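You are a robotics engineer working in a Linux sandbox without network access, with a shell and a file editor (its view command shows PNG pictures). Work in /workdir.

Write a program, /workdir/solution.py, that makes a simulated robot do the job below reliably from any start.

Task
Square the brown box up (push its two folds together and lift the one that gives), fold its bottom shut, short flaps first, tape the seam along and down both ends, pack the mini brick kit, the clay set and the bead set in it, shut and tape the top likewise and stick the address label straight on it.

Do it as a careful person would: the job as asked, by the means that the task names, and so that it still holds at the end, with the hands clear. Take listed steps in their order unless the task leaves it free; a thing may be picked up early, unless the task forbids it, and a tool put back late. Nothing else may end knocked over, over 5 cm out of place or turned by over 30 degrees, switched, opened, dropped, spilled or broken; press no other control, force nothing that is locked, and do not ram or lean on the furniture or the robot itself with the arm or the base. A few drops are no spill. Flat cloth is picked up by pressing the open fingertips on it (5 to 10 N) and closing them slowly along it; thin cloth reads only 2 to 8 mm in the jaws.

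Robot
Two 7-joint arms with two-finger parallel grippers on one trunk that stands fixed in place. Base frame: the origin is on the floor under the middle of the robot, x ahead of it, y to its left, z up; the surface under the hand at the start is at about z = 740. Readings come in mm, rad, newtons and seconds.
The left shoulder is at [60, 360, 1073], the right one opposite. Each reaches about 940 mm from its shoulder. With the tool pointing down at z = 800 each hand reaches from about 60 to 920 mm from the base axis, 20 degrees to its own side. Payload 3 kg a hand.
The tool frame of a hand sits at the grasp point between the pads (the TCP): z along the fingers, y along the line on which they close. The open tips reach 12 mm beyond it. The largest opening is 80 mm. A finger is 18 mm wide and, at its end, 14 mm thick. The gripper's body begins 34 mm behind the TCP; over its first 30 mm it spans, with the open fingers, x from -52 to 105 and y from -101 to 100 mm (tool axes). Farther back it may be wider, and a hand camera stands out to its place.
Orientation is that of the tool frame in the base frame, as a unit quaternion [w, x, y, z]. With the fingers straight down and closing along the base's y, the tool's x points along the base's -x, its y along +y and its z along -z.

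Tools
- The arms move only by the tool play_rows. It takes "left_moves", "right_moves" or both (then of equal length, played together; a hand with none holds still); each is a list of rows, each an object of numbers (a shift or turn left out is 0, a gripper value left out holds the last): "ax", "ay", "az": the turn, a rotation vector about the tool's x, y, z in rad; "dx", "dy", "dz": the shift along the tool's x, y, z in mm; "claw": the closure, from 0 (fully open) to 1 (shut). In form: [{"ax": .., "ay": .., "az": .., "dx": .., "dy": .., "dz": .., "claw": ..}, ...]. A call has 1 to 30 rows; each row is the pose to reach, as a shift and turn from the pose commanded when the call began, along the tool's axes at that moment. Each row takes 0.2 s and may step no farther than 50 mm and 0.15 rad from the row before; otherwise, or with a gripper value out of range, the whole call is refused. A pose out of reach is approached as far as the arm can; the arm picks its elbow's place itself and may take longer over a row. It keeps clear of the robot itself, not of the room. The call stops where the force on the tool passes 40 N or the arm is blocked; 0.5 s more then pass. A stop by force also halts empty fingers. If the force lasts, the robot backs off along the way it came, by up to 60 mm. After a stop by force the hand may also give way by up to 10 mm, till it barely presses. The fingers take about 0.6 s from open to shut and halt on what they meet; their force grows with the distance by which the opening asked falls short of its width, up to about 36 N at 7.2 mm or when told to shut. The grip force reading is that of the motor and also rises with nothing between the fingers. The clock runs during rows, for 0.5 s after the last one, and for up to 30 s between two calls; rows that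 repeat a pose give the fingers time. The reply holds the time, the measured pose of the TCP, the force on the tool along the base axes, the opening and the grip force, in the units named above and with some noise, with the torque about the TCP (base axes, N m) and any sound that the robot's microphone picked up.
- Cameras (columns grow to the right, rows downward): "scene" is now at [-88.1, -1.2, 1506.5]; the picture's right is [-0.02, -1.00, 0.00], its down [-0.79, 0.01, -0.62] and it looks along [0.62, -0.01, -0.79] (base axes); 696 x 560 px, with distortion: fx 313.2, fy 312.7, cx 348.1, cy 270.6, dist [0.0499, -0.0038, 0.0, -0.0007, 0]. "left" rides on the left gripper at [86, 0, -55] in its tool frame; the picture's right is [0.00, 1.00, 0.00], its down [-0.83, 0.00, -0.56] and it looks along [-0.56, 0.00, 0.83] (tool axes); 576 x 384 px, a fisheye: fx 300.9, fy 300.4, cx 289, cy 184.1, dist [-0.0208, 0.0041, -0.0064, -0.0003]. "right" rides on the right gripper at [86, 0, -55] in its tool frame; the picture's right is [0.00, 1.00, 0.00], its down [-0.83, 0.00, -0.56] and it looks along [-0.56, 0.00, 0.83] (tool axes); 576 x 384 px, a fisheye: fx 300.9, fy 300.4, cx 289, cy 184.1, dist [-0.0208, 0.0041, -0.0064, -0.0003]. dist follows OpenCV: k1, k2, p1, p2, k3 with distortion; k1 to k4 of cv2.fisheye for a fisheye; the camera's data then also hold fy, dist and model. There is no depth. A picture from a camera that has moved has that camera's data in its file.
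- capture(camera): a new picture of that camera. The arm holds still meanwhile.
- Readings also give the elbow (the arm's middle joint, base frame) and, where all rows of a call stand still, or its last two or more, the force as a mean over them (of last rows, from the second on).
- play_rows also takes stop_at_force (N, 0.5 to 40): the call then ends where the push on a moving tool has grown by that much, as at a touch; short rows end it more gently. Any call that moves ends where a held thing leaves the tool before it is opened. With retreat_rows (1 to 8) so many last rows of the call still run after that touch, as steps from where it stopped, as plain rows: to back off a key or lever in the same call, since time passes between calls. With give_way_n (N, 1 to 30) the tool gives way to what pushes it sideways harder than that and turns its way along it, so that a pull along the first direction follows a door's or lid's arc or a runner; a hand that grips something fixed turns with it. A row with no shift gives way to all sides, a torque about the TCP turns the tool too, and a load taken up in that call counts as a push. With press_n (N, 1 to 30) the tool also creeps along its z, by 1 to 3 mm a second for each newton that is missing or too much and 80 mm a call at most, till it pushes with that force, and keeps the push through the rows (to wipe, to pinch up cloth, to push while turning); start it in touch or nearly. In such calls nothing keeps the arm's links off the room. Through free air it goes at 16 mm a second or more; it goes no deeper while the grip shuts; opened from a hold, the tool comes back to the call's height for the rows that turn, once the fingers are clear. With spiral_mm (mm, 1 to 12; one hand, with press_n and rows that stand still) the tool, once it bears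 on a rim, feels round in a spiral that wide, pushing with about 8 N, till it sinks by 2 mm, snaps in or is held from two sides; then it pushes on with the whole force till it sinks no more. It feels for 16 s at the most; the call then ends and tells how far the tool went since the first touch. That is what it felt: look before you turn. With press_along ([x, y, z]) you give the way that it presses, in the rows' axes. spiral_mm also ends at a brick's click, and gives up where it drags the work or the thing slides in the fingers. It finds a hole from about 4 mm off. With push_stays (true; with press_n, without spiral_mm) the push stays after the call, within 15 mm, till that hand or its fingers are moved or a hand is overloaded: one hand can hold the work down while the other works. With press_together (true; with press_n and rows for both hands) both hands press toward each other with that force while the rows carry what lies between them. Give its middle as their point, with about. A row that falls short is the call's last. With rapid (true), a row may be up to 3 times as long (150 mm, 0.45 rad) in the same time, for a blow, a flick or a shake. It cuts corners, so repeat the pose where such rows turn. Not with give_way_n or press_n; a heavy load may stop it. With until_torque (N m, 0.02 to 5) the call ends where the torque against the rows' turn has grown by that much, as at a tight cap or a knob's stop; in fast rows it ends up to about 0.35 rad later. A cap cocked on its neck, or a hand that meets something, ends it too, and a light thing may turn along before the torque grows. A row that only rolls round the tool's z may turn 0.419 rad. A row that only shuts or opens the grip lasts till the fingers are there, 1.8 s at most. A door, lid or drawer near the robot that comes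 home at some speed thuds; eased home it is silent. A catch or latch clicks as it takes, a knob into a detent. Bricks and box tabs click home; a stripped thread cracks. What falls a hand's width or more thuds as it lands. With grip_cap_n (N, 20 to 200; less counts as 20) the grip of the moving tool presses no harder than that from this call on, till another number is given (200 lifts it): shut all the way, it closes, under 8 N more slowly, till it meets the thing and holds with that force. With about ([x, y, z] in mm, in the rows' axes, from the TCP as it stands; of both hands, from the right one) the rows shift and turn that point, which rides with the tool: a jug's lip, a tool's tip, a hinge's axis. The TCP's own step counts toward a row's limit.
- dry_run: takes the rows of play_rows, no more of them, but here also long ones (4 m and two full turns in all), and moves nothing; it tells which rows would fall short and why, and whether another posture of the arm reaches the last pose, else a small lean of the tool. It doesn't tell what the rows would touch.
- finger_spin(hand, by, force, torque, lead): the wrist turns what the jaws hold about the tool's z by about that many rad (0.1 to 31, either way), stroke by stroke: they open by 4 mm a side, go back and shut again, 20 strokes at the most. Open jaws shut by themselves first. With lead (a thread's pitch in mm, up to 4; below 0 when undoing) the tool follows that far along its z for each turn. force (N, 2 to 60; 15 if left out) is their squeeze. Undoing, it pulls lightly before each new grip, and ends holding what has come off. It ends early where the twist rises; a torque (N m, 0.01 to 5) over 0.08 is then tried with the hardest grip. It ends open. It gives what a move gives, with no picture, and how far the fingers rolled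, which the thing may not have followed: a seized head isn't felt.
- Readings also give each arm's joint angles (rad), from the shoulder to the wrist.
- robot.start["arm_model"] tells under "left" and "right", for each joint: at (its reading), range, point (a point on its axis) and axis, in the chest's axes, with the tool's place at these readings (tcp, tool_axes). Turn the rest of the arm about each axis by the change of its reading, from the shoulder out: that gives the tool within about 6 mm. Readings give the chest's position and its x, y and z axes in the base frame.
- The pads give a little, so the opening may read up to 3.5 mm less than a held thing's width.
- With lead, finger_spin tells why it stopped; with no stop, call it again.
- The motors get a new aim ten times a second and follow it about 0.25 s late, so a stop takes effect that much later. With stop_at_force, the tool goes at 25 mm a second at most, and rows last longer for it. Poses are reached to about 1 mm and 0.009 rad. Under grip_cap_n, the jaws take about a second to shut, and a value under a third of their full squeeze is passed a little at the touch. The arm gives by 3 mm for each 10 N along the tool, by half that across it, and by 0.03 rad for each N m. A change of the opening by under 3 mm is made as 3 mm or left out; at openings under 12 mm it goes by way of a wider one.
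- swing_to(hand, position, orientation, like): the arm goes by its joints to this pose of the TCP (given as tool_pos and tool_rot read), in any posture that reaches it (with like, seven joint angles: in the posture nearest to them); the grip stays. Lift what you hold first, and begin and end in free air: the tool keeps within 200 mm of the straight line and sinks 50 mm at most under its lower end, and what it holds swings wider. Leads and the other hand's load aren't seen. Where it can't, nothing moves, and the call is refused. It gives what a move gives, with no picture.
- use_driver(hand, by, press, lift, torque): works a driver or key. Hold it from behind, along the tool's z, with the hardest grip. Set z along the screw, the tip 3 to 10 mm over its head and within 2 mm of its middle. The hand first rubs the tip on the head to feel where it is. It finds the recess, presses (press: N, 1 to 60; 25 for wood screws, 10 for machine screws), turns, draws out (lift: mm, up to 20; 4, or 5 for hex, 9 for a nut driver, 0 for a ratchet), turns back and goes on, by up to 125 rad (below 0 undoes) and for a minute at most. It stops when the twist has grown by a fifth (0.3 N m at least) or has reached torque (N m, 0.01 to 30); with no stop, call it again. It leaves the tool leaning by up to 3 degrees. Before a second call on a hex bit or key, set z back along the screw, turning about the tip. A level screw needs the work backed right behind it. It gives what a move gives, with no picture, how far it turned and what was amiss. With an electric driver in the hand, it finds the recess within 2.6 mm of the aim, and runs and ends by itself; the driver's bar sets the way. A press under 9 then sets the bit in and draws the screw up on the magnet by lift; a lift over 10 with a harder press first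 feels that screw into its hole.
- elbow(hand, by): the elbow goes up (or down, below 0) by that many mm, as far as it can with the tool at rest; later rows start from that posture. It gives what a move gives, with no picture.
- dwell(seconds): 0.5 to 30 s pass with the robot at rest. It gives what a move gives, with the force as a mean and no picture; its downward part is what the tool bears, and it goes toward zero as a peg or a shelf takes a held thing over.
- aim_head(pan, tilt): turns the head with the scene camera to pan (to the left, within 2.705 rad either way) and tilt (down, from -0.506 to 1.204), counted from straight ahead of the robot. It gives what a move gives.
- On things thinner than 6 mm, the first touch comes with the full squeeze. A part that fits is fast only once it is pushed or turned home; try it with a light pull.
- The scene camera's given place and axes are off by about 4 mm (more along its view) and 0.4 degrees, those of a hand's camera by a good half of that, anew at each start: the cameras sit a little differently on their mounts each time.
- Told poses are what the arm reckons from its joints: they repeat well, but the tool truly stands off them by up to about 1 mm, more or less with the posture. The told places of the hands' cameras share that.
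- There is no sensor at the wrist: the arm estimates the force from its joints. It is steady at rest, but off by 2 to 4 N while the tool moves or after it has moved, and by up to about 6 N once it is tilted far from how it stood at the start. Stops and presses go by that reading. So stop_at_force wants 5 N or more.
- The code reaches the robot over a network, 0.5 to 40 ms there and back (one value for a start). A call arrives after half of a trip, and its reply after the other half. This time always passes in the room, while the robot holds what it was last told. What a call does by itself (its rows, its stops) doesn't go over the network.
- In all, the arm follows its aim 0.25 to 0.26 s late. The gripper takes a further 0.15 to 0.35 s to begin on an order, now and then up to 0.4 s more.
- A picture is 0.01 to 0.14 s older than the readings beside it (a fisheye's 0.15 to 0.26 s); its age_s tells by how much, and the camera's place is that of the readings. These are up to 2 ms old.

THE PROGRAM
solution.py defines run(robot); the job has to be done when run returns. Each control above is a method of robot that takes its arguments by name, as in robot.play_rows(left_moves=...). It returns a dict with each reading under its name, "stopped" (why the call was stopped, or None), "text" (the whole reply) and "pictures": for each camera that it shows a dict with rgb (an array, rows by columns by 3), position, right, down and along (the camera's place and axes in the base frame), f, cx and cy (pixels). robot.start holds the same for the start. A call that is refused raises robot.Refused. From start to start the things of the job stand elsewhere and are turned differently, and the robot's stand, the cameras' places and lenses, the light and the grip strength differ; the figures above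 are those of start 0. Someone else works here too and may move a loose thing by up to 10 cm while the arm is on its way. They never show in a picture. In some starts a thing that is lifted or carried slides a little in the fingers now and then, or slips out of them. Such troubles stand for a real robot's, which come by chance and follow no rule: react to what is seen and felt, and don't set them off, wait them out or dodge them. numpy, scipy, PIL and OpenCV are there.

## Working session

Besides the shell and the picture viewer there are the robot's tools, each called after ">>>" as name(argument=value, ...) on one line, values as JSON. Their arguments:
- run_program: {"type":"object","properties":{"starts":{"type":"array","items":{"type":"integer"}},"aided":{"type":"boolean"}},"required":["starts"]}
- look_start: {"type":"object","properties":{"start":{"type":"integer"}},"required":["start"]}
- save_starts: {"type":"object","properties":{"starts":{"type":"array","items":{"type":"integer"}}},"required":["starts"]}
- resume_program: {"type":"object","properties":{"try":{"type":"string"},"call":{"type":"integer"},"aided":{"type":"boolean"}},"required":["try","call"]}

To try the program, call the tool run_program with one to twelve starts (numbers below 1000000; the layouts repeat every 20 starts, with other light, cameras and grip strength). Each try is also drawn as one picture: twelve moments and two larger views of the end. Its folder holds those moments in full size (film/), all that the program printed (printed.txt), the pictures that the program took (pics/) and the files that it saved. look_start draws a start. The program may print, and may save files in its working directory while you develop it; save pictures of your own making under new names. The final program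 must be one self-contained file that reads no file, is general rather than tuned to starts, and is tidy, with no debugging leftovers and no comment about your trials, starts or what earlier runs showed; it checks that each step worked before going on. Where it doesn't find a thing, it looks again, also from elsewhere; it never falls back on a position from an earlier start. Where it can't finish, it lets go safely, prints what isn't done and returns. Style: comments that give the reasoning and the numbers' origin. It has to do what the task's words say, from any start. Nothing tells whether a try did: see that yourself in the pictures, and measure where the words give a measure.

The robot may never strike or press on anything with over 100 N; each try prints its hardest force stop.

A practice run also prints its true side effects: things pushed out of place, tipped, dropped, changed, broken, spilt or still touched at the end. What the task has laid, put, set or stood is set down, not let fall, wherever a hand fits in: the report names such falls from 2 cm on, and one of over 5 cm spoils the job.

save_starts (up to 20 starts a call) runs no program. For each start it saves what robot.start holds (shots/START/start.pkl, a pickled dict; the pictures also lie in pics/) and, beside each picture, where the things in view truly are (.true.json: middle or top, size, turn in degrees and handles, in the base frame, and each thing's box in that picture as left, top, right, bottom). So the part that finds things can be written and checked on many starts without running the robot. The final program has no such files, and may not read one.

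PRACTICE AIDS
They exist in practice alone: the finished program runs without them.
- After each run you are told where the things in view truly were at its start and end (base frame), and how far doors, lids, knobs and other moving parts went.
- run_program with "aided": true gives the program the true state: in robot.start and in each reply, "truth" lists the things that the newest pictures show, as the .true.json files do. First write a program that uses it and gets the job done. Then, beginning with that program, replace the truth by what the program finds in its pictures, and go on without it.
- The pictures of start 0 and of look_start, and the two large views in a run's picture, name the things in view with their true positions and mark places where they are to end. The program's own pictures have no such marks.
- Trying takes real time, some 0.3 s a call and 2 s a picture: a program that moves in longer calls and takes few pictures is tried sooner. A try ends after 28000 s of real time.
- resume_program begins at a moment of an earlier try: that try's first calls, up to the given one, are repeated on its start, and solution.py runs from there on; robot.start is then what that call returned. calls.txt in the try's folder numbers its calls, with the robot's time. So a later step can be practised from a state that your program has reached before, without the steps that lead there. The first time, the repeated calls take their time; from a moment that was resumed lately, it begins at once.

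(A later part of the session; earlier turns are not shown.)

```bash
cd /workdir; wc -l src/*; sed -n 1,330p src/8_job.py
```

```text
   127 src/1_geometry.py
   138 src/2_arms.py
   180 src/3_vision.py
   285 src/4_things.py
   396 src/5_paths.py
   276 src/6_rig.py
   232 src/7_plan.py
   823 src/8_job.py
  2457 total
# ---------------------------------------------------------------------------------- the job
GIVE = 0.62   # mm by which the two hands together give way to each newton between them (each arm 0.3)
GENTLE = 24   # N of grip for the sets, whose card gives from about 35 N on


class Job:
    """The steps of the task.  Each looks again before it touches, and checks what it has done.

    The force readings are off by 2 to 4 N, so a touch counts from 5 N on.
    """

    def __init__(self, robot):
        self.rig = Rig(robot)
        self.flat = FlatBox()
        self.sets = [set_of(name) for name in SETS]  # those that are not packed yet
        self.gun = Thing("tape gun", "red", GUN_RED, GUN_BODY)
        self.label, self.leaflet = Label(), Leaflet()
        self.box = self.edge = None
        self.gun_home = None  # where the gun belongs, while it is away from there
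        self.gun_rest = None  # the gun hand's load while the roller is free
        self.touch = 0.0      # how far past a face's planned place the roller meets it
        self.seam_taped = False
        self.unloaded = {}    # each hand's force reading in free air
        self.held = {}        # for a hand that holds something: the way back to that thing's place

    @property
    def fixed(self):
        return [thing for thing in (self.gun, self.label, self.leaflet) if thing.place is not None]

    @property
    def box_thing(self):
        return self.box.obstacle() if self.box else self.flat

    @property
    def plan(self):
        return Planner(self.rig, self.edge, self.gun, self.fixed, self.sets)

    def plan_for(self, thing, boxes=()):
        """A planner for handling one thing, to which all others are fixed."""
        others = [other for other in [*self.sets, *self.fixed, self.box_thing, *boxes] if other is not thing]
        return Planner(self.rig, self.edge, self.gun, others, [thing])

    # ------------------------------------------------------------------------------ looking
    def home(self, *hands, shift=(0, 0, 0)):
        self.rig.enter({hand: [shifted(HOME[hand], shift)] for hand in hands or HANDS}, claw=0)

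    def search(self, things):
        """Looks for the things from above, and from other places till they are all found.  Gives the last views."""
        for shift in ((0, 0, 0), (-90, 70, 40), (90, -70, 40), (0, -260, 0), (0, 220, 0)):
            self.home(shift=shift)
            views = self.rig.look("scene", *HANDS)
            things = [thing for thing in things if not thing.find(views)]
            if not set(things) - {self.leaflet}:
                return views
        raise Trouble(f"the {things[0].name} was not found")

    def survey(self):
        """Finds everything.  The far scene camera errs by up to 20 mm, so it is first made to agree with the hands'."""
        self.rig.call("aim_head", pan=-0.25, tilt=0.95)
        scene, *near = self.search([self.flat])
        places = [self.flat.place for views in ([scene], near) if self.flat.find(views)]
        if len(places) == 2:
            self.rig.shifts["scene"] = self.rig.shifts.get("scene", 0.0) + (places[1] - places[0]) * (1, 1, 0)
        self.edge = table_edge(self.search([self.flat, *self.sets, self.gun, self.label, self.leaflet])[0])

    def still_there(self, thing, *cameras):
        """Looks from close by.  Tells whether the thing is near enough to where it was for the hands to go on."""
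        before = thing.place
        if not thing.find(self.rig.look(*cameras)):
            self.search([thing])
            return False
        return apart(thing.place, before) < 18

    def see_box(self, *expected, loose=5.0):
        """Measures the box from above, with a hand's camera on either side of it.  It is like one of the `expected`.

        The true box matches by 0.7 or more, unless the light is poor; then the best of three looks has to do.
        """
        expected, best = expected or [self.box], (None, 0.5)
        offsets = sorted(itertools.product(range(-100, 101, 50), range(-100, 101, 50), [0]), key=norm)
        for shift in ((0, 0, 0), (-60, 50, 50), (60, -50, 50)):
            self.rig.enter({hand: [shifted(vantage(expected[0].place, hand), shift)] for hand in HANDS}, claw=0)
            views = self.rig.look("scene", *HANDS)
            for offset in offsets:
                fits = [box.moved(box.place + offset).refit(views, 30 if any(offset) else 8, loose) for box in expected]
                best = max(best, *fits, key=lambda pair: pair[1])
                if best[1] > 0.68:
                    break
            if best[1] > 0.68:
                break
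        if best[0] is None:
            raise Trouble("the box does not stand as it should")
        self.box = best[0]
        self.follow_sets(views)

    def follow_sets(self, views):
        """Notes where sets lie that have been moved meanwhile (by 10 cm at the most), if they show beside the box."""
        for view in views:
            view.valid &= view.silhouette(self.box.parts()) == 0
        for thing in self.sets:
            before = thing.place
            if thing.find(views) and not 14 < norm((thing.place - before)[:2]) < 130:
                thing.place = before

    def box_stayed(self):
        """A look from where the hands are.  That sees too little to measure by, but shows if the box was moved."""
        box, match = self.box.refit(self.rig.look("scene", *HANDS), 15)
        return match > 0.4 and apart(box.place, self.box.place) < 14

    # ------------------------------------------------------------------------------ the sets
    def take(self, thing, onward):
        """Picks a set up with the hand that can also follow onward(grasp).  Gives the hand and its grasp.

        The fingers open only 7 mm a side wider than the set, as its neighbours may lie close.
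        """
        rig, (width, height), bumped = self.rig, SETS[thing.name][2:], False
        plan = self.plan_for(thing)
        for _ in range(7):
            score, hand, grasp, paths = plan.grasp(thing, thing.place, onward)
            goal, bumped = plan.freer_place(thing, onward) if score < 0 or bumped else None, False
            if goal is not None:
                self.drag(thing, goal)
                continue
            rig.enter(paths, claw=1 - (width + 14) / 80)
            try:
                if not self.close_in(thing, hand, grasp):
                    continue
                pose = grasp_at(thing.place, grasp)
                rig.move({hand: [raised(pose, TABLE + 56), pose]}, stop_at_force=12)
                rig.grip(hand, 1, GENTLE)
                rig.go({hand: shifted(pose, Z * 30)}, 10)
                if height - 6 < rig.opening(hand) < width + 6:  # after a fall it may lie on its side
                    self.held[hand] = [raised(pose, 1010), pose]
                    return hand, grasp
                if rig.opening(hand) > 8:
                    rig.go({hand: pose}, 10)
                    self.let_go(hand, 14)
            except Stopped:
                bumped = rig.opening(hand) > width + 6
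            rig.go({hand: shifted(rig.aim[hand], Z * 75)})
            self.search([thing])
        raise Trouble(f"the {thing.name} could not be picked up")

    def drag(self, thing, goal):
        """Slides a set that is hemmed in or too far off, under the fingertips of one hand."""
        rig, plan = self.rig, self.plan_for(thing)
        hand, *spot = plan.fingertips(thing, goal)

        def over(height, place=None):
            return {hand: shifted(on_set(thing, thing.place if place is None else place, *spot), Z * height)}

        rig.enter(plan.dragging(thing, goal, hand, *spot), 0.9)
        rig.go(over(90))
        if not self.still_there(thing, "scene", hand):
            return
        rig.go(over(10), 25)
        height = rig.feel(over, lambda: rig.force(hand)[2], 6, np.arange(4, -8, -1.5))
        if height is not None:
            rig.go(over(height, goal), 8)
            thing.place = goal
        rig.go(over(90), 25)
        self.search([thing])

    def close_in(self, thing, hand, grasp):
        """Comes down on a set, looking till just before the fingers reach it.  Tells whether it stayed in its place."""
        for height, cameras, options in ((120, ("scene", hand), {}), (62, (hand,), {"stop_at_force": 12})):
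            self.rig.move({hand: [peering(grasp_at(thing.place, grasp), height)]}, **options)
            if not self.still_there(thing, *cameras):
                return False
        return True

    def let_go(self, hand, room):
        """Opens the fingers by `room` mm."""
        self.rig.grip(hand, max(0, 1 - (self.rig.opening(hand) + room) / 80), GENTLE)
        self.held.pop(hand, None)

    def check_grip(self, hand, thing):
        """Fingers that have lost their load shut all the way."""
        if self.rig.opening(hand) < 8:
            del self.held[hand]
            raise Trouble(f"the {thing.name} slipped out of the fingers")

    def put_back(self, hand, room):
        """Takes what a hand holds back the way it came, from the nearest pose of that way on."""
        way = self.held[hand]
        nearest = np.argmin([norm(position - self.rig.aim[hand][0]) for position, _ in way])
        if way[nearest:-3]:
            self.rig.move({hand: way[nearest:-3]}, 35)
        self.set_down(hand, way[-3:], room)

    def put_here(self, hand, room):
        """Lowers what a hand holds till it meets something, and lets go."""
        position, R = self.rig.aim[hand]
        with contextlib.suppress(Stopped):
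            self.rig.move({hand: [(vec(position[0], position[1], TABLE + 15), R)]}, stop_at_force=8)
        self.let_go(hand, room)

    def set_down(self, hand, way, room):
        """Carries what a hand holds along a way that ends on the table, and lets go when the table bears it."""
        rig, pose = self.rig, way[-1]
        way = way[:-1] + [shifted(pose, Z * 16)]
        level = [raised(rig.aim[hand], way[0][0][2]), raised(way[0], rig.aim[hand][0][2])]
        box = Obstacles([self.box_thing])
        if rig.choices(Among(box, {hand: level + way + [pose]}), staying=[hand])[0][0] < 0.03:
            rig.enter(Among(box, {hand: way + [pose]}))
            level = []
        rig.move({hand: level + way[:1]}, 35)
        rig.move({hand: way[1:]}, 20)
        rig.feel(lambda height: {hand: shifted(pose, Z * height)}, lambda: rig.force(hand)[2], 5,
                 (13, 10, 7, 4, 2, 0, -2, -4))
        self.let_go(hand, room)
        rig.go({hand: shifted(pose, Z * 100)}, 30)

    def make_room(self, points, *coming):
        """Sets aside the sets that lie among the points, or that a box in a coming place would hem in."""
        boxes = [box.obstacle() for box in coming]
        for thing in self.sets:
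            if self.plan.in_the_way(thing, points, boxes):
                place = self.plan_for(thing, boxes).aside(thing, points)
                hand, grasp = self.take(thing, lambda grasp: [grasp_at(place, grasp)])
                self.set_down(hand, [raised(grasp_at(place, grasp), 875), grasp_at(place, grasp)], 14)
                thing.place = place

    def splay(self):
        """Bends the long flaps right out, as the gripper's body is wider than the box."""
        rig = self.rig
        self.make_room(self.plan.work_points(self.box), self.box.with_flaps(0, -87))
        self.approach(lambda: both(splay(self.box)), 0.5)
        poses = splay(self.box)
        rig.move(both(poses[:3]), 25)
        rig.move(both(poses[3:]), 7)
        self.see_box(self.box.with_flaps(0, -87), self.box)  # bent to 145 degrees, they spring back to about level
        if not self.box.splayed:
            raise Trouble("the long flaps have not stayed out")

    def pack_set(self):
        """Lowers the next set into the box till it or the gripper's body is borne, and looks that it lies there."""
        rig, thing = self.rig, self.sets[0]
        self.see_box()

        def lowered(grasp, height):
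            """The hand over the box, turned whichever way round is nearer to how it picks the set up."""
            return min((into_box(self.box, thing.name, grasp, end, height) for end in (1, -1)),
                       key=lambda pose: round(-pose[1][:, 0] @ grasp_at(thing.place, grasp)[1][:, 0], 1))

        hand, grasp = self.take(thing, lambda grasp: [lowered(grasp, 190), lowered(grasp, 0)])

        def over(height):
            return {hand: lowered(grasp, height)}

        try:
            rig.move({hand: [raised(rig.aim[hand], 1010), raised(over(0)[hand], 1010)]}, 35)
            seen, match = self.box.refit(rig.look("scene", hand), 15)
            if match > 0.55 and apart(seen.place, self.box.place) > 12:  # it was brushed while the set was fetched
                self.box = seen
            rig.go(over(75), 25)
            self.check_grip(hand, thing)
            rig.move(both([over(21)]), stop_at_force=10)
            rig.feel(over, lambda: rig.force(hand)[2], 5, (17, 13, 9, 6, 3, 1, -1, -3, -5))
            self.let_go(hand, 9)
        except Trouble:  # a set that slips out over the box may well have fallen into its place
            rig.call("dwell", seconds=1)
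            if rig.opening(hand) > 8:
                raise
            self.held.pop(hand, None)
            rig.move({hand: [raised(rig.aim[hand], 1010), raised(over(0)[hand], 1010)]})
        rig.go(over(110), 25)
        if not self.box.holds(thing, rig.look(hand)):
            raise Trouble(f"the {thing.name} is not seen in the box")
        self.sets.remove(thing)

    # ------------------------------------------------------------------------------ squaring
    def slide(self, goal):
        """Slides the flat box under the fingertips of both hands."""
        rig, place = self.rig, self.flat.place
        rig.enter(both([on_flat(place, 100), on_flat(place, 0), on_flat(goal, 0)]), claw=0.2)
        rig.go(on_flat(place, 100))
        if not self.still_there(self.flat, "scene", *HANDS):
            return
        place = self.flat.place
        rig.go(on_flat(place, 12), 30)
        height = rig.feel(lambda height: on_flat(place, height), lambda: min(rig.force(hand)[2] for hand in HANDS),
                          7, np.arange(6, -9, -1.5))
        if height is not None:
            rig.move(both([on_flat(place + (goal - place) * share, height) for share in (0.25, 0.5, 0.75, 1)]), 8)
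            self.flat.place = goal
        rig.go(on_flat(self.flat.place, 100), 25)
        self.still_there(self.flat, "scene", *HANDS)

    def reach_folds(self):
        """Brings the hands over the two folds, after making room for them."""
        for _ in range(6):
            place = self.plan.flat_place(self.flat.place)
            self.make_room(np.vstack([Planner.flat_points(place), Planner.slide_points(self.flat.place, place)]))
            if norm(place - self.flat.place) > 1:
                self.slide(place)
                continue
            self.rig.enter(squaring(place), claw=0.4)
            self.rig.go(folds(place, squeeze=-16, height=100))
            if self.still_there(self.flat, "scene", *HANDS):
                return
        raise Trouble("there is no room to square the box")

    def squeeze(self, u):
        """The force with which the hands press toward each other."""
        return (self.rig.force("left") - self.rig.force("right")) @ u / 2

    def open_up(self):
        """Pushes the folds together and lifts the right one, till the box stands open."""
        rig, place = self.rig, self.flat.place
        u, level = heading(place[2]), 0.0

        def hands(angle, overlap, height=0.0):
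            return folds(place, angle, overlap, level + height)

        def span():
            return (rig.pose("left")[0] - rig.pose("right")[0]) @ u

        # The crease is only 3.5 mm over the table, so the table's own height is felt first.
        rig.move(both([hands(FLAT_ANGLE, -20, height) for height in (25, 6)]), 25)
        rig.feel(lambda height: {"left": hands(FLAT_ANGLE, -20, height)["left"]}, lambda: rig.force("left")[2], 5,
                 np.arange(2.5, -6, -1.5))
        level = rig.pose("left")[0][2] + 0.8 - hands(FLAT_ANGLE, -20)["left"][0][2]
        for force in (28, 33, 37):  # the robot stops at 40 N
            rig.go(hands(FLAT_ANGLE, -16), 3)
            free = self.squeeze(u)
            overlap = rig.feel(lambda overlap: hands(FLAT_ANGLE, overlap), lambda: self.squeeze(u), 8,
                               np.arange(-2, 21, 3.0))
            if overlap is None:
                raise Trouble("the hands did not meet the box's folds")
```

```bash
cd /workdir; sed -n 330,823p src/8_job.py
```

```text
                raise Trouble("the hands did not meet the box's folds")
            touch = overlap - GIVE * (self.squeeze(u) - free)
            rig.go(hands(7, touch + GIVE * 10), 6)
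            shut = span()
            rig.go(hands(7, touch + GIVE * force), 4)  # the walls part at 13 to 24 N
            rig.move(both([hands(14, touch + GIVE * 17), hands(21, touch + GIVE * 10)]), 7)
            if shut - span() > 7.5:  # the hands come 10 mm nearer on a box that opens, 5 mm on one that only tilts
                break
            rig.move(both([hands(7, touch + 3), hands(FLAT_ANGLE, touch + 3, 2)]), 8)
        else:
            raise Trouble("the box's folds did not give")
        rig.move(both([hands(angle, touch + np.interp(angle, (21, 45), (6, 1.5))) for angle in range(25, 91, 5)]), 10)

    def set_creases(self):
        """Shears the box well past square, so that its creases spring back to square and no farther."""
        rig, box = self.rig, opened(self.flat.place)
        rig.go({"right": overfold(box, -8)[0]}, 8)
        sunk = rig.feel(lambda sunk: {"right": overfold(box, sunk)[0]}, lambda: rig.force("right")[2], 8,
                        np.arange(-4, 19, 2.0))
        rig.move({"left": stepping_back(rig.aim["left"], box)}, 35)
        slid = np.zeros(3)
        for pose in overfold(box, sunk or 0):
            rig.go({"right": shifted(pose, slid)}, 7)
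            # Shearing takes under 8 N.  A box that slides instead stays too high, and the hand has to catch up.
            while rig.force("right")[2] > 17 and norm(slid) < 60:
                slid += box.u * 6
                rig.go({"right": shifted(pose, slid)}, 7)
        box = box.moved(box.place + slid)
        rig.call("dwell", seconds=9)  # card takes a set with time
        way = overfold(box)
        rig.move({"right": way[::-1]}, 9)
        rig.move({"right": [shifted(way[0], Z * 10 - box.u * 12), shifted(way[0], Z * 130 - box.u * 30)]}, 25)
        self.see_box(box)

    # ------------------------------------------------------------------------------ turning the box
    def approach(self, paths, claw, prepare=tuple):
        """Brings the hands to the start of paths(), and again if the box is then seen to have been moved.

        prepare() may put hands over that start beforehand, in postures of its choice; it gives their names.
        """
        for last in (False, True):
            planned = paths()
            self.make_room(sweep(planned))
            staying = prepare()
            self.rig.enter(planned, claw, [hand for hand in HANDS if hand not in staying], staying)
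            self.rig.go({hand: path[0] for hand, path in planned.items()})
            if last or self.box_stayed():
                return
            self.see_box()

    def carry(self, planned):
        """Takes the box by its end walls and sets it down as planned."""
        rig = self.rig

        def renewed():
            return Carry(self.box, planned.goal, planned.roll)

        self.make_room(Planner.carry_points(planned))
        self.approach(lambda: renewed().whole(), Carry.CLAW)
        carry = renewed()
        rig.move(both(carry.arrive()), 25)
        gap = rig.feel(lambda gap: carry.hands(0, gap), lambda: self.squeeze(carry.box.u), 8, np.arange(4, -12, -1.5))
        if gap is None:
            raise Trouble("the hands did not meet the box's ends")
        way, arrived = carry.travel(gap), self.box.moved(carry.goal.place, carry.goal.tilt)
        try:
            rig.go(way[0], 20)
            rig.move(both(way), 25)
        except Stopped:  # a fall would knock the box out of square, so it goes back the way it came
            done = np.argmin([norm(poses["left"][1] - rig.aim["left"][1]) for poses in way[:-1]])
            rig.move(both(way[done::-1] + [carry.hands(0, gap, 12)]), 15)
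            self.land(carry, 0, gap)
            self.see_box(self.box, arrived)  # unless the stop loosened the hold, and it stayed behind
            raise
        self.land(carry, 1, gap)
        self.box = arrived
        self.see_box()

    def land(self, carry, share, gap):
        """Lowers the box till the table bears it, and lets go."""
        rig = self.rig
        rise = rig.feel(lambda rise: carry.hands(share, gap, rise), lambda: sum(rig.force(hand)[2] for hand in HANDS),
                        6, np.arange(6, -9, -2.0))
        rise = (rise or 0) + 1
        rig.move(both([carry.hands(share, 3, rise), carry.hands(share, 12, rise)]), 4)
        rig.move(both(carry.leave(share)[1:]), 30)

    def turn_bottom_up(self):
        if self.box.tilt == 90:
            self.carry(self.plan.to_bottom_work(self.box))

    def lay_down(self):
        if self.box.tilt == 180:
            self.carry(self.plan.to_side(self.box))

    def stand_up(self):
        if self.box.tilt == 90:
            self.carry(self.plan.to_upright(self.box))

    def bring_near(self):
        """Draws the upright box to its work place by one flap."""
        rig, goal = self.rig, self.plan.top_work(self.box)

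        def way(hand, end):
            boxes = [self.box.moved(place) for place in np.linspace(self.box.place, goal.place, 5)]
            return alone(hand, [pinch_flap(self.box, hand, end, 70)] + [pinch_flap(box, hand, end) for box in boxes])

        hand, end = max(itertools.product(HANDS, (1, -1)), key=lambda grip: self.plan.ease(way(*grip)))
        self.make_room(goal.room(), goal)
        self.approach(lambda: way(hand, end), 0.3)
        path = way(hand, end)[hand]
        rig.move({hand: path[:2]}, 20)
        rig.grip(hand, 1)
        rig.move({hand: path[2:]}, 10)
        rig.grip(hand, 0.5)
        rig.go({hand: shifted(path[-1], Z * 70)}, 25)
        self.box = self.box.moved(goal.place)
        self.see_box()

    # ------------------------------------------------------------------------------ the flaps
    def fold_short_flaps(self):
        """Folds both short flaps in as far as there is room under them, so that they stay down."""
        rig, empty = self.rig, self.box.tilt == 180
        if not empty:
            self.see_box()
        track = SHORT_TRACK + (DEEP_TRACK if empty else [(34, -16)])
        self.approach(lambda: both(short_flaps(self.box, track)), 0)
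        poses = short_flaps(self.box, track)
        rig.move(both(poses[:2]), 25)
        rig.move(both(poses[2:]), 6)
        rig.call("dwell", seconds=1.5)
        pressing = {hand: rig.force(hand) for hand in HANDS}
        rig.move(both(poses[:6:-1] + short_flaps(self.box, [(35, 0), (35, 60)])), 12)
        if min(norm(pressing[hand] - rig.force(hand)) for hand in HANDS) < 3:  # a folded flap pushes back with 8 N
            raise Trouble("a short flap was not felt under the fingers")
        self.box.flaps[self.box.upper][:2] = 95 if empty else 67  # what is left of 165 and 120 degrees

    def hold_down(self, hand, pose, force, first=-3.0):
        """Lowers a hand toward pose(0) till it presses with that force.  It has to get there, within 5 mm."""
        rig, depth = self.rig, first
        while depth < 12:
            rig.go({hand: pose(depth)})
            missing = force - (rig.force(hand)[2] - self.unloaded[hand])
            if missing < 1.5:
                break
            depth += np.clip(0.25 * missing, 1, 2.5)  # the arm gives by about 0.25 mm a newton
        if abs(rig.pose(hand)[0][2] - pose(0)[0][2]) > 5:
            raise Trouble("the flaps do not lie flat")
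        return depth

    def unload(self, *hands):
        """Notes what the hands' force readings are in free air."""
        self.unloaded.update({hand: self.rig.force(hand)[2] for hand in hands})

    def press_far_flap(self):
        """It lies on the short flaps, and takes about 12 N to hold all three down."""
        self.hold_down("right", lambda depth: far_flap(self.box, [(46, 14 - depth)])[0], 16, 6)

    def fold_long_flaps(self):
        """Folds the far flap and then the near one.  The left hand stays on them, as they would spring up."""
        rig = self.rig

        def left_first():
            """The left arm keeps its posture till the tape is on, so it chooses first."""
            rig.untangle(["right"])
            rig.enter(shutting(self.box, self.gun.place), 0, hands=["left"])
            return ["left"]

        self.see_box()
        if not self.plan.can_shut(self.box):
            self.carry(self.plan.back_to_work(self.box))
        self.approach(lambda: long_flaps(self.box), {"left": 0, "right": 0.7}, left_first)
        left, right = long_flaps(self.box).values()
        if self.box.splayed:
            count = len(SCOOP_TRACK) + 1
            rig.go({"left": left[1]}, 8)
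            rig.move({"right": right[:3]}, 30)
            self.unload("right")
            rig.move({"right": right[3:count]}, 8)
            self.press_far_flap()
            rig.move({"left": left[count:count + 3]}, 25)
            self.unload("left")
            self.take_over(left[count + 3:])
        else:
            count = len(LONG_TRACK)
            rig.move({"left": left[:2], "right": right[:2]}, 25)
            self.unload(*HANDS)
            rig.move({"left": left[2:count], "right": right[2:count]}, 6)
            self.press_far_flap()
            self.take_over(left[count:])

    def take_over(self, way):
        """The left hand brings the near flap down and takes the far one over from the right hand."""
        rig, box = self.rig, self.box
        rig.move({"left": way}, 8)
        depth = self.hold_down("left", lambda depth: near_flap(box, 90, depth), 15)
        rig.go({"right": shifted(rig.aim["right"], Z * 45 + box.v * 25)}, 12)
        self.hold_down("left", lambda depth: near_flap(box, 90, depth), 19, depth)
        box.flaps[box.upper] = 90
        # The box may have crept meanwhile, and tape takes only within about 15 mm of the seam.
        rig.enter({"right": [shifted(vantage(box.place, "right"), (70, 110, 30))]}, 0.2)
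        seen, match = box.refit(rig.look("scene", "right"), spread=6.0, loose=0.5)
        if match > 0.5:
            self.box = seen

    # ------------------------------------------------------------------------------ taping
    def gun_seated(self):
        """The handle reads 22 mm in the jaws, and more when it has turned or slid in them."""
        return abs(self.rig.opening("right") - 22) < 1.2

    def take_gun(self, paths, staying=()):
        """Grips the gun by its handle, in a posture from which the right arm can follow paths()."""
        rig = self.rig
        for _ in range(5):
            rig.enter(paths(), 0.2, [hand for hand in HANDS if hand not in staying], staying)
            rig.go({"right": grasp_at(self.gun.place, (GUN_GRIP + Z * 110, lean(X)))})
            before = self.gun.place
            if not self.gun.find(rig.look("right")):
                rig.rise(["right"])
                self.gun.find(rig.look("right", "scene"))
                continue
            if apart(self.gun.place, before) > 18:
                continue
            # The fingers come down behind the roll and go up to it; 4 mm too far only shifts the gun.
            pose, ahead = grasp_at(self.gun.place, GUN_GRASP), heading(self.gun.place[2])
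            try:
                rig.go({"right": shifted(pose, Z * 45 - ahead * 14)})
                rig.move({"right": [shifted(pose, -ahead * 14)]}, stop_at_force=12)
                rig.grip("right", 0.6)
                rig.go({"right": shifted(pose, ahead * 4)}, 4)
                rig.grip("right", 1)
            except Stopped:
                rig.grip("right", 0.2)
                continue
            if self.gun_seated():
                self.gun_home = self.gun.place if self.gun_home is None else self.gun_home
                self.held["right"] = (gun_way(self.box, self.gun_home) + gun_over(self.box))[::-1]
                rig.move({"right": gun_way(self.box, self.gun.place)[1:]}, 25)
                return
            rig.grip("right", 0.2)
        raise Trouble("the tape gun could not be picked up")

    def fetch_gun(self):
        self.take_gun(lambda: taping(self.box, self.gun.place), ["left"])

    def roller(self, along, up, facing, pitch, depth):
        """The gun's roller on the point (along, up) of a face, the hand aimed `depth` mm past it.

        `facing` is the way the face looks: 0 toward +u, 90 up, 180 toward -u.
        """
        normal = self.box.u * cosd(facing) + Z * sind(facing)
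        return {"right": shifted(gun_pose(self.box, along, up, pitch), normal * (ROLLER_RADIUS - depth))}

    def gun_load(self):
        """The gun hand's force and torque, in units of their readings' scatter (1.3 N, 0.12 N m), and its opening."""
        return np.r_[self.rig.force("right") / 1.3, self.rig.torque("right") / 0.12, self.rig.opening("right")]

    def roller_push(self, facing):
        """The push on the roller that best explains the change in force and torque.

        A weak grip is prised open by 4 N across the gun and then pushes no harder, so opening counts as push too.
        """
        normal, change = self.box.u * cosd(facing) + Z * sind(facing), self.gun_load() - self.gun_rest
        lever = self.rig.aim["right"][1] @ GUN_GRASP[1].T @ (GUN_ROLLER - GUN_GRIP) / 1000
        per_newton = np.r_[normal / 1.3, np.cross(lever, normal) / 0.12]
        return change[:6] @ per_newton / (per_newton @ per_newton) + 2.5 * max(change[6] - 0.1, 0)

    def roll(self, stations, facing, start, force=7):
        """Feels for a face from the depth `start` on, then rolls through stations (along, up, pitch) with 7 N.

        The hand gives by 0.25 mm a newton, and by 1.1 mm more when the push is across the 190 mm long gun.
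        """
        rig, depth = self.rig, start

        def give(pitch):
            return 0.25 + 1.1 * cosd(pitch + facing - 80) ** 2

        along, up, pitch = stations[0]
        for _ in range(14):
            rig.go(self.roller(along, up, facing, pitch, depth), 9)
            if self.roller_push(facing) > 5:
                break
            depth += max(1.2, 2 * give(pitch))
        else:
            raise Trouble("the tape gun did not meet the box")
        touch = depth - give(pitch) * self.roller_push(facing)
        for along, up, pitch in stations:
            depth = touch + force * give(pitch)
            rig.go(self.roller(along, up, facing, pitch, depth), 9)
            touch += np.clip((force - self.roller_push(facing)) * give(pitch) * 0.5, -2, 1.2)
        return touch

    def start_tape(self):
        """Lays the tape up the first end and far enough along the seam to hold the flaps."""
        rig = self.rig
        over = gun_over(self.box)
        down = [self.roller(-HALF_LONG, -LEG, 0, FIRST_PITCH, depth)["right"] for depth in (-30, -10)]
        for way, pace in ((over[:1], 35), (over[1:], 35), (down, 25)):
            rig.move({"right": way}, pace)
            if not self.gun_seated():
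                raise Trouble("the tape gun has slipped in the fingers")
        self.gun_rest, rig.sounds = self.gun_load(), ""
        touch = self.roll([(-HALF_LONG, up, FIRST_PITCH) for up in np.linspace(-LEG, -4, 5)], 0, -6)
        if "rip" not in rig.sounds:  # tape rips off the roll only where it takes
            rig.go(self.roller(-HALF_LONG, -4, 0, FIRST_PITCH, -30), 15)
            raise Trouble("the tape did not take on the box's end")
        # Pressed round the corner, the roller would catch on the ends of the long flaps.
        rig.move(both([self.roller(-HALF_LONG, -3, 0, FIRST_PITCH, touch)]
                      + [self.roller(touch - HALF_LONG, 0, facing, FIRST_PITCH - facing / 5, -1)
                         for facing in (10, 35, 62, 90)]), 6)
        self.touch = self.roll([(along, 0, 68) for along in (-117, -110, -103, -96)], 90, -0.5, 10)

    def make_way(self):
        """The tape holds the flaps now, so the left hand moves off the seam and only keeps the box in place."""
        rig, box = self.rig, self.box
        rig.move({"left": [shifted(rig.aim["left"], Z * 16), beside_seam(box, 18), beside_seam(box, 8)]}, 12)
        self.unload("left")
        self.hold_down("left", lambda depth: beside_seam(box, -depth), 16)

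    def finish_tape(self):
        """Lays the tape along the seam, round the corner and down the last end."""
        rig = self.rig
        rig.sounds = ""
        touch = self.roll([(along, 0, np.interp(along, (-96, 118), (68, 40))) for along in np.linspace(-96, 118, 13)],
                          90, self.touch + 2, 9)
        self.seam_taped = rig.sounds.count("rip") >= 8  # of the 10 or 11 that the seam's length makes
        rig.move(both([self.roller(HALF_LONG, -touch, facing, np.interp(facing, (90, 180), (40, LAST_PITCH)), -depth)
                       for facing, depth in ((90, 0), (115, 1), (145, 3), (180, 4))]
                      + [self.roller(HALF_LONG, -10, 180, LAST_PITCH, -4)]), 6)
        self.gun_rest = self.gun_load()
        for force in (7, 11):  # tape rips off the roll every 20 mm, but only where it takes
            touch = self.roll([(HALF_LONG, up, LAST_PITCH) for up in (-10, -20)], 180, -2, force)
            rig.sounds = ""
            self.touch = self.roll([(HALF_LONG, up, LAST_PITCH) for up in np.linspace(-20, -LEG, 4)],
                                   180, touch + 1, force)
            if "rip" in rig.sounds:
                break

    def cut_tape(self):
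        """Tips the gun till its blade is heard to cut."""
        rig, box = self.rig, self.box
        for pitch in (16, 24, *range(30, 66, 5)):
            rig.go(self.roller(HALF_LONG, -LEG, 180, pitch, self.touch + 3))
            if "snap" in rig.sounds or self.roller_push(180) > 15:
                break
        rig.go(self.roller(HALF_LONG, -LEG, 180, pitch, -40), 12)
        rig.go({"right": raised(gun_way(box, self.gun_home)[-1], box.top[2])}, 25)
        rig.go({"left": beside_seam(box, 60)}, 15)
        if not (self.seam_taped and "rip" in rig.sounds and "snap" in rig.sounds):
            raise Trouble("the tape was not laid all the way and cut")

    def return_gun(self):
        """Puts the gun back where it was taken from, also when it has fallen on the way."""
        if self.gun_home is None:
            return
        if "right" not in self.held and apart(self.gun.place, self.gun_home) > 25:
            back = gun_way(self.box, self.gun_home)[::-1]
            self.take_gun(lambda: alone("right", gun_way(self.box, self.gun.place) + back))
        if "right" in self.held:
            self.check_grip("right", self.gun)
            self.put_back("right", 42)
            self.gun.place = self.gun_home
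            self.still_there(self.gun, "right")
            if apart(self.gun.place, self.gun_home) > 40:  # the task allows 5 cm
                raise Trouble("the tape gun is not in its place")
        self.gun.place, self.gun_home = self.gun_home, None

    # ------------------------------------------------------------------------------ the label
    def peel_label(self):
        """Takes the label off its feeder.  Gives the hand that holds it and the way round that hand is."""
        rig = self.rig
        self.see_box()
        for _ in range(5):
            hand, side = max(itertools.product(HANDS, (1, -1)), key=lambda grip: (grip[0] == "left") * 0.01 + min(
                self.plan.ease(alone(grip[0], peeling(self.label.place, grip[1]))), 0.1))
            way = peeling(self.label.place, side)
            rig.enter(alone(hand, way), 0.6)
            rig.go({hand: way[0]})
            if not self.still_there(self.label, hand):
                continue
            way = peeling(self.label.place, side)
            rig.move({hand: way[:4]}, 12)
            rig.grip(hand, 1)
            rig.move({hand: way[4:7]}, 8)
            rig.move({hand: way[7:]}, 25)
            if self.label.gone(rig.look(hand)):
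                return hand, side
            rig.grip(hand, 0.6)
        raise Trouble("the label could not be taken off its feeder")

    def stick_label(self):
        """Lays the label on the near flap; the fingers open only 8 mm, which is enough to slip off it."""
        rig = self.rig
        hand, side = self.peel_label()
        way = laying(self.box, hand, side)
        rig.enter(alone(hand, way))
        rig.move({hand: way[:2]}, 30)
        rig.move({hand: way[2:8]}, 6)
        rig.call("dwell", seconds=1)
        rig.grip(hand, 0.9)
        rig.move({hand: way[8:]}, 5)

    def press_label(self):
        """Dabs the label on all over with 10 N.  A stroke would drag the box along."""
        rig, box = self.rig, self.box

        def way(hand, end):
            return alone(hand, [on_label(box, end, along, height) for along, height in ((0, 25), (-45, 0), (45, 0))])

        hand, end = max(itertools.product(HANDS, (1, -1)), key=lambda grip: self.plan.ease(way(*grip)))
        rig.enter(way(hand, end), 0.5)
        rig.move({hand: [on_label(box, end, 0, height) for height in (25, 6)]}, 25)
        self.unload(hand)
        depth = self.hold_down(hand, lambda depth: on_label(box, end, 0, -depth), 10)
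        for claw, stops in ((0.5, (-24, -46, 24, 46)), (0.95, (38, 0, -38))):
            rig.go({hand: shifted(rig.aim[hand], Z * 10)}, 10)
            rig.grip(hand, claw)
            for along in stops:
                dab = [on_label(box, end, along, height) for height in (8, 4, 2, 0, -depth / 2, -depth, -depth)]
                rig.move({hand: [raised(rig.aim[hand], box.top[2] + 20), *dab]}, 12)
        rig.go({hand: shifted(rig.aim[hand], Z * 40)}, 20)

    def check_label(self):
        """Measures the label against the box: on its flap, and within 5 degrees of the seam."""
        self.see_box()
        box = self.box
        stuck = Thing("address label", "white", [self.label.shape[0] + Z * (2 * HALF_HIGH - FEEDER_HEIGHT)])
        stuck.place = goal = vec(*label_middle(box)[:2], box.place[2])
        if not stuck.find(self.rig.look("scene", *HANDS)) or norm((stuck.place - goal)[:2]) > 25:
            raise Trouble("the label is not seen in its place on the box")
        if abs(wrap(stuck.place[2] - goal[2], 180)) > 5:
            raise Trouble("the label is not straight")

    # ------------------------------------------------------------------------------ the whole
    def stages(self):
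        """What has to be done, and the steps that do it.  A stage that fails is begun again."""
        tape = [self.fold_long_flaps, self.fetch_gun, self.start_tape, self.make_way, self.finish_tape, self.cut_tape]
        return [("find the things", [self.survey]),
                ("square the box up", [self.reach_folds, self.open_up, self.set_creases]),
                ("turn its bottom up", [self.turn_bottom_up]),
                ("fold the bottom's short flaps", [self.fold_short_flaps]),
                ("shut and tape the bottom", tape), ("put the tape gun back", [self.return_gun]),
                ("lay the box down", [self.lay_down]), ("stand it up", [self.stand_up]),
                ("draw it near", [self.bring_near]), ("open its top wide", [self.splay]),
                *[(f"pack the {name}", [self.pack_set]) for name in SETS],
                ("fold the top's short flaps", [self.fold_short_flaps]),
                ("shut and tape the top", tape), ("put the tape gun back", [self.return_gun]),
                ("stick the label on", [self.stick_label]),
                ("press the label on", [self.press_label, self.check_label])]

    def clear_hands(self):
        """Puts back what a hand holds while the other keeps still; then lifts the hands and opens them."""
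        rig = self.rig
        for hand in sorted(HANDS, key=lambda hand: hand not in self.held):
            with contextlib.suppress(Trouble, rig.robot.Refused):
                rig.go({hand: shifted(rig.pose(hand), Z * 30)}, 10)
            for release in (self.put_back, self.put_back, self.put_here):
                with contextlib.suppress(Trouble, rig.robot.Refused):
                    if hand in self.held and rig.opening(hand) > 8:
                        release(hand, 14)
            with contextlib.suppress(Trouble, rig.robot.Refused):
                rig.rise([hand])
                self.let_go(hand, 80)

    def look_again(self):
        """After a failure nothing is taken to be where it was."""
        self.search([self.gun] + [self.flat] * (self.box is None))
        if self.box:
            self.see_box(loose=25)
        self.return_gun()
        self.search(self.sets)

    def work(self):
        """Does the stages in turn, each up to three times, and says what is left undone."""
        stages = self.stages()
        for done, (what, steps) in enumerate(stages):
            for attempt in range(3):
                try:
                    if attempt:
                        self.look_again()
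                    for step in steps:
                        step()
                    break
                except Exception as trouble:  # whatever it is, the hands have to let go safely
                    print(f"Could not {what}: {trouble}.")
                    self.clear_hands()
            else:
                print("Not done: " + "; ".join(what for what, _ in stages[done:]) + ".")
                return
        print("The box is packed, taped and labelled.")


def run(robot):
    Job(robot).work()
```

View /workdir/runs/061_start104/film.png

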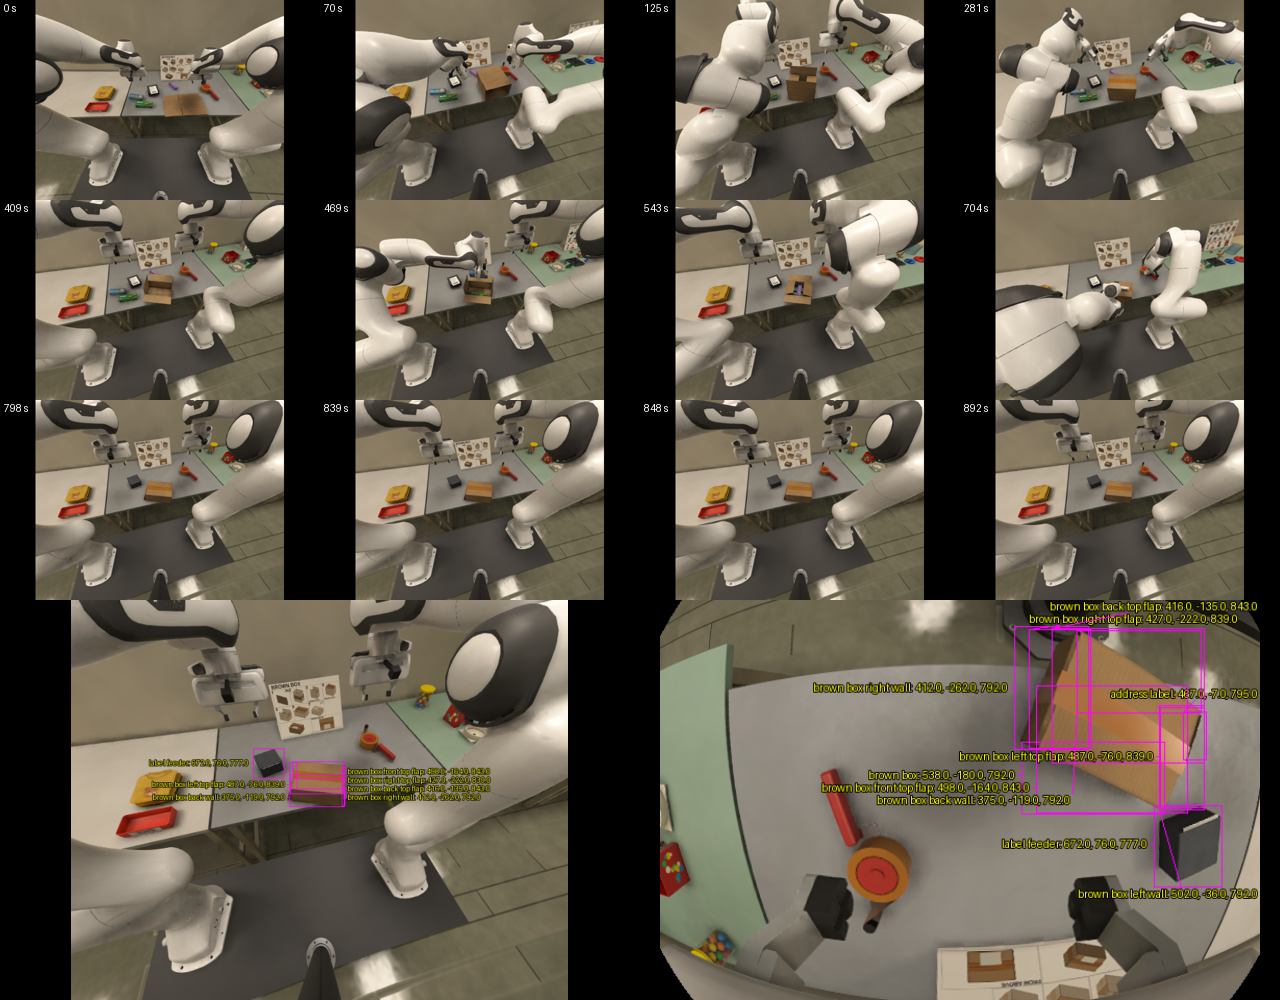

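```bash
cd /workdir; awk '$2>715 && $2<800' runs/061_start104/calls.txt; ls runs/061_start104/pics/*.png | xargs -n1 basename | tr '\n' ' '; ls runs/061_start104/film; grep -n "def peeling" -A60 src/5_paths.py
```

```text
597 715.9 s swing_to
598 716.6 s play_rows
599 716.6 s dry_run
600 716.6 s capture
601 716.7 s capture
602 716.8 s capture
603 718.7 s play_rows
604 721.9 s swing_to
605 723.8 s play_rows
606 723.9 s dry_run
607 725.6 s play_rows
608 725.6 s capture
609 728.6 s play_rows
610 729.9 s play_rows
611 732.2 s play_rows
612 733.9 s play_rows
613 733.9 s capture
614 735.3 s play_rows
615 739.1 s play_rows
616 739.1 s dry_run
617 741.0 s play_rows
618 745.0 s play_rows
619 746.5 s dwell
620 747.8 s play_rows
621 751.7 s play_rows
622 753.6 s play_rows
623 756.5 s play_rows
624 756.6 s dry_run
625 759.3 s play_rows
626 760.0 s play_rows
627 760.7 s play_rows
628 761.4 s play_rows
629 762.1 s play_rows
630 762.8 s play_rows
631 763.5 s play_rows
632 764.5 s play_rows
633 766.8 s play_rows
634 769.3 s play_rows
635 772.6 s play_rows
636 775.1 s play_rows
637 775.8 s play_rows
638 777.1 s play_rows
639 779.2 s play_rows
640 782.1 s play_rows
641 785.0 s play_rows
642 786.0 s play_rows
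643 787.7 s play_rows
644 791.3 s play_rows
645 791.3 s dry_run
646 791.3 s capture
647 791.4 s capture
648 791.4 s capture
649 791.6 s capture
650 791.7 s capture
651 791.7 s capture
652 793.3 s play_rows
653 794.2 s play_rows
654 795.5 s play_rows
655 796.4 s play_rows
656 797.5 s play_rows
657 797.5 s dry_run
658 797.6 s capture
659 797.6 s capture
660 797.7 s capture
661 798.9 s play_rows
662 799.0 s dry_run
663 799.0 s capture
664 799.0 s capture
665 799.1 s capture
000_left.png 000_right.png 000_scene.png 005_scene.png 006_left.png 007_right.png 010_scene.png 011_left.png 012_right.png 019_scene.png 020_left.png 021_right.png 074_scene.png 075_left.png 076_right.png 081_scene.png 082_left.png 083_right.png 105_scene.png 106_left.png 107_right.png 114_scene.png 115_left.png 116_right.png 126_scene.png 127_left.png 128_right.png 137_scene.png 138_left.png 139_right.png 162_scene.png 163_right.png 168_right.png 268_right.png 276_scene.png 277_left.png 278_right.png 298_scene.png 299_left.png 300_right.png 306_scene.png 307_left.png 308_right.png 332_scene.png 333_left.png 334_right.png 344_scene.png 345_left.png 346_right.png 355_scene.png 356_left.png 357_right.png 363_scene.png 364_left.png 365_right.png 374_scene.png 375_left.png 376_right.png 379_scene.png 380_left.png 381_right.png 387_scene.png 388_left.png 390_left.png 395_scene.png 396_left.png 409_left.png 413_scene.png 414_left.png 415_right.png 421_scene.png 422_left.png 424_left.png 429_scene.png 430_left.png 443_left.png 447_scene.png 448_left.png 449_right.png 455_scene.png 456_right.png 458_right.png 463_scene.png 464_right.png 477_right.png 481_scene.png 482_left.png 483_right.png 487_scene.png 488_left.png 489_right.png 497_scene.png 498_left.png 499_right.png 508_scene.png 509_left.png 510_right.png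 535_scene.png 536_right.png 540_right.png 634_right.png 640_scene.png 641_left.png 642_right.png 648_left.png 653_left.png 687_scene.png 688_left.png 689_right.png 690_scene.png 691_left.png 692_right.png 699_scene.png 700_left.png 701_right.png 704_scene.png 705_left.png 706_right.png 709_scene.png 710_left.png 711_right.png 735_scene.png 736_left.png 737_right.png 738_scene.png 739_left.png 740_right.png 747_scene.png 748_left.png 749_right.png 752_scene.png 753_left.png 754_right.png 757_scene.png 758_left.png 759_right.png 783_scene.png 784_left.png 785_right.png 786_scene.png 787_left.png 788_right.png 00_0s.png
01_70s.png
02_125s.png
03_281s.png
04_409s.png
05_469s.png
06_543s.png
07_704s.png
08_798s.png
09_839s.png
10_848s.png
11_892s.png
365:def peeling(place, side):
366-    """The hand's way to the label's free end, and off the feeder with it.
367-
368-    It points 42 degrees down, which keeps its body off the table.  The fingertips come in from behind, rise as
369-    the label's end tips into the pads' plane (there they shut), and peel it up and toward its far end.
370-    """
371-    out = heading(place[2])
372-    tip = vec(place[0], place[1], TABLE + FEEDER_HEIGHT) + out * (LABEL_LENGTH / 2 - PINCH)
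373-    return [edge_on(tip + out * back + Z * up, -out, 42, side) for back, up in (
374-        (40, 60), (40, 0), (0, 0), (-5, 17), (-10, 31), (-17, 48), (-25, 72), (-28, 120), (-28, 215))]
375-
376-
377-def label_middle(box):
378-    """The leaflet shows the label along the seam, in the middle of one flap."""
379-    return box.top - box.v * 43
380-
381-
382-def laying(box, hand, side):
383-    """The label hangs from the fingers till its far end touches, and is laid back from there.
384-
385-    After the eighth pose the fingers open and slip off its end.  At 55 degrees the gripper's body just
386-    passes the box's end.
387-    """
388-    back = SIDES[hand] * box.u
389-    return [edge_on(label_middle(box) + back * along + Z * up, -back, 55, side) for along, up in (
390-        (-20, 140), (-20, 100), (-18, 90), (-6, 82), (6, 70), (16, 56), (24, 42), (30, 27),
391-        (38, 23), (48, 22), (65, 24), (75, 60))]
392-
393-
394-def on_label(box, end, along, height):
395-    """Upright fingers, side by side across the label."""
396-    return put(label_middle(box) + box.u * along + Z * height, lean(end * box.u), 12 * Z)
```

```bash
cd /workdir; P=runs/061_start104/pics; python dev/mont.py /tmp/m.png 2 1.3 $P/648_left.png $P/653_left.png $P/688_left.png $P/689_right.png; sed -n 335,364p src/5_paths.py; grep -n "class Label" -A60 src/4_things.py
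```

```text
    return [gun_pose(box, *stop) for stop in (
        (-165, -LEG, FIRST_PITCH), (-135, -LEG, FIRST_PITCH), (-135, 0, FIRST_PITCH), (-96, 12, 68), (-96, 12, 68),
        (123, 12, 40), (135, -10, LAST_PITCH), (135, -LEG, LAST_PITCH), (140, -LEG, 55), (175, -LEG, 55))]


def taping(box, gun, lead=()):
    """Both hands till the gun is back in its place.

    The left one follows `lead`, holds the flaps and later makes way; the right one fetches the gun and tapes.
    """
    fetch, run = gun_way(box, gun), gun_over(box) + gun_run(box)
    return {"left": [*lead] + [near_flap(box, 90)] * (len(fetch) + 9) + [beside_seam(box, 0)] * (len(fetch) + 6),
            "right": [raised(fetch[0], 1100)] * (len(lead) + 1) + fetch + run + fetch[::-1]}


def shutting(box, gun):
    """The left arm folds and holds the flaps in one posture; the right one has one for the flap and one for the gun."""
    flaps = long_flaps(box)
    return [taping(box, gun, flaps["left"]), flaps]


PINCH = 16  # mm of the label that go between the pads, of the 24 that stand out from the feeder


def edge_on(tip, toward, pitch, side):
    """A hand with one finger over the other, its tip at `tip`, that points `pitch` below a level direction."""
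    z, x = toward * cosd(pitch) - Z * sind(pitch), side * np.cross(Z, toward)
    return put(tip, np.column_stack([x, np.cross(z, x), z]), 12 * Z)


102:class Label(Thing):
103-    """The address label on its feeder; x points from the feeder's back to the label's free end."""
104-
105-    def __init__(self):
106-        sheet = brick((-LABEL_LENGTH / 2, LABEL_LENGTH / 2), (-LABEL_WIDTH / 2, LABEL_WIDTH / 2),
107-                      (FEEDER_HEIGHT - 0.2, FEEDER_HEIGHT))
108-        feeder = brick((-86, 34), (-60, 60), (0, FEEDER_HEIGHT))
109-        overhang = brick((34, LABEL_LENGTH / 2), (-LABEL_WIDTH / 2, LABEL_WIDTH / 2), (0, FEEDER_HEIGHT))
110-        super().__init__("address label", "white", [sheet], [feeder, overhang])
111-
112-    def mask(self, view):
113-        """Close by, lit table and thin glints pass for white too, but have at most 4/5 of the label's brightness."""
114-        white, brightness = view.mask("white"), view.hsv[..., 2]
115-        own = [] if self.place is None else brightness[white * view.silhouette(placed(self.shape, self.place)) > 0]
116-        if len(own) < 2000:  # pixels; from the travelling height it has about 1000
117-            return white
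118-        white *= brightness > 0.82 * np.median(own)
119-        return cv2.morphologyEx(white, cv2.MORPH_OPEN, np.ones((3, 3), np.uint8))
120-
121-    def guesses(self, views):
122-        """Only white that lies on black is the label; its free end faces the robot."""
123-        for x, y, yaw in super().guesses(views):
124-            place = (x, y, 180 + wrap(yaw, 180))
125-            top = placed([brick((-80, 25), (-55, 55), (FEEDER_HEIGHT,))], place)
126-            for view in views:
127-                rim = view.silhouette(top) * view.valid * (1 - view.silhouette(placed(self.shape, place)))
128-                if (rim * view.mask("black")).sum() > 0.45 * rim.sum() > 0:
129-                    yield place
130-                    break
131-
132-    def gone(self, views):
133-        """Whether the feeder is bare."""
134-        return cover(views, [self.mask(view) for view in views], placed(self.shape, self.place)) < 0.4
135-
136-
137-class Leaflet(Thing):
138-    """An A3 board that leans back by 27 degrees; its place is the middle of its foot."""
139-
140-    def __init__(self):
141-        board = brick((0, 2), (-210, 210), (0, 297)) @ np.array([X, Y, X * sind(27) + Z * cosd(27)])
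142-        steps = [brick((z * math.tan(math.radians(27)), 195), (-210, 210), (0, z + 15)) for z in range(0, 260, 15)]
143-        super().__init__("leaflet", "white", [board], steps)
144-
145-    def guesses(self, views):
146-        """A white patch behind the work whose foot is about as wide as the board."""
147-        for view in views:
148-            for blob in view.blobs(view.mask("white"), 7)[:4]:
149-                ground = view.at_height(blob[:, 0].astype(float), TABLE)
150-                foot = ground[ground[:, 0] < ground[:, 0].min() + 110]
151-                if 620 < foot[:, 0].min() and 250 < np.ptp(foot[:, 1]) < 520:
152-                    yield foot[:, 0].min() + 20, (foot[:, 1].min() + foot[:, 1].max()) / 2, 0.0
153-
154-
155-def table_edge(view):
156-    """The table's near edge, where the picture turns from dark to light: a point on it and its inward normal."""
157-    light = (view.hsv[..., 2] > 0.68) * 2.0 - 1
158-    along = np.arange(-450, 451, 10.0)[:, None]
159-    best = (-np.inf, None, None)
160-    for yaw, x in itertools.product(range(-25, 26), range(150, 450, 4)):
161-        inward, point = heading(yaw), vec(x, -150, TABLE)
162-        line = point + along * np.cross(Z, inward)
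```

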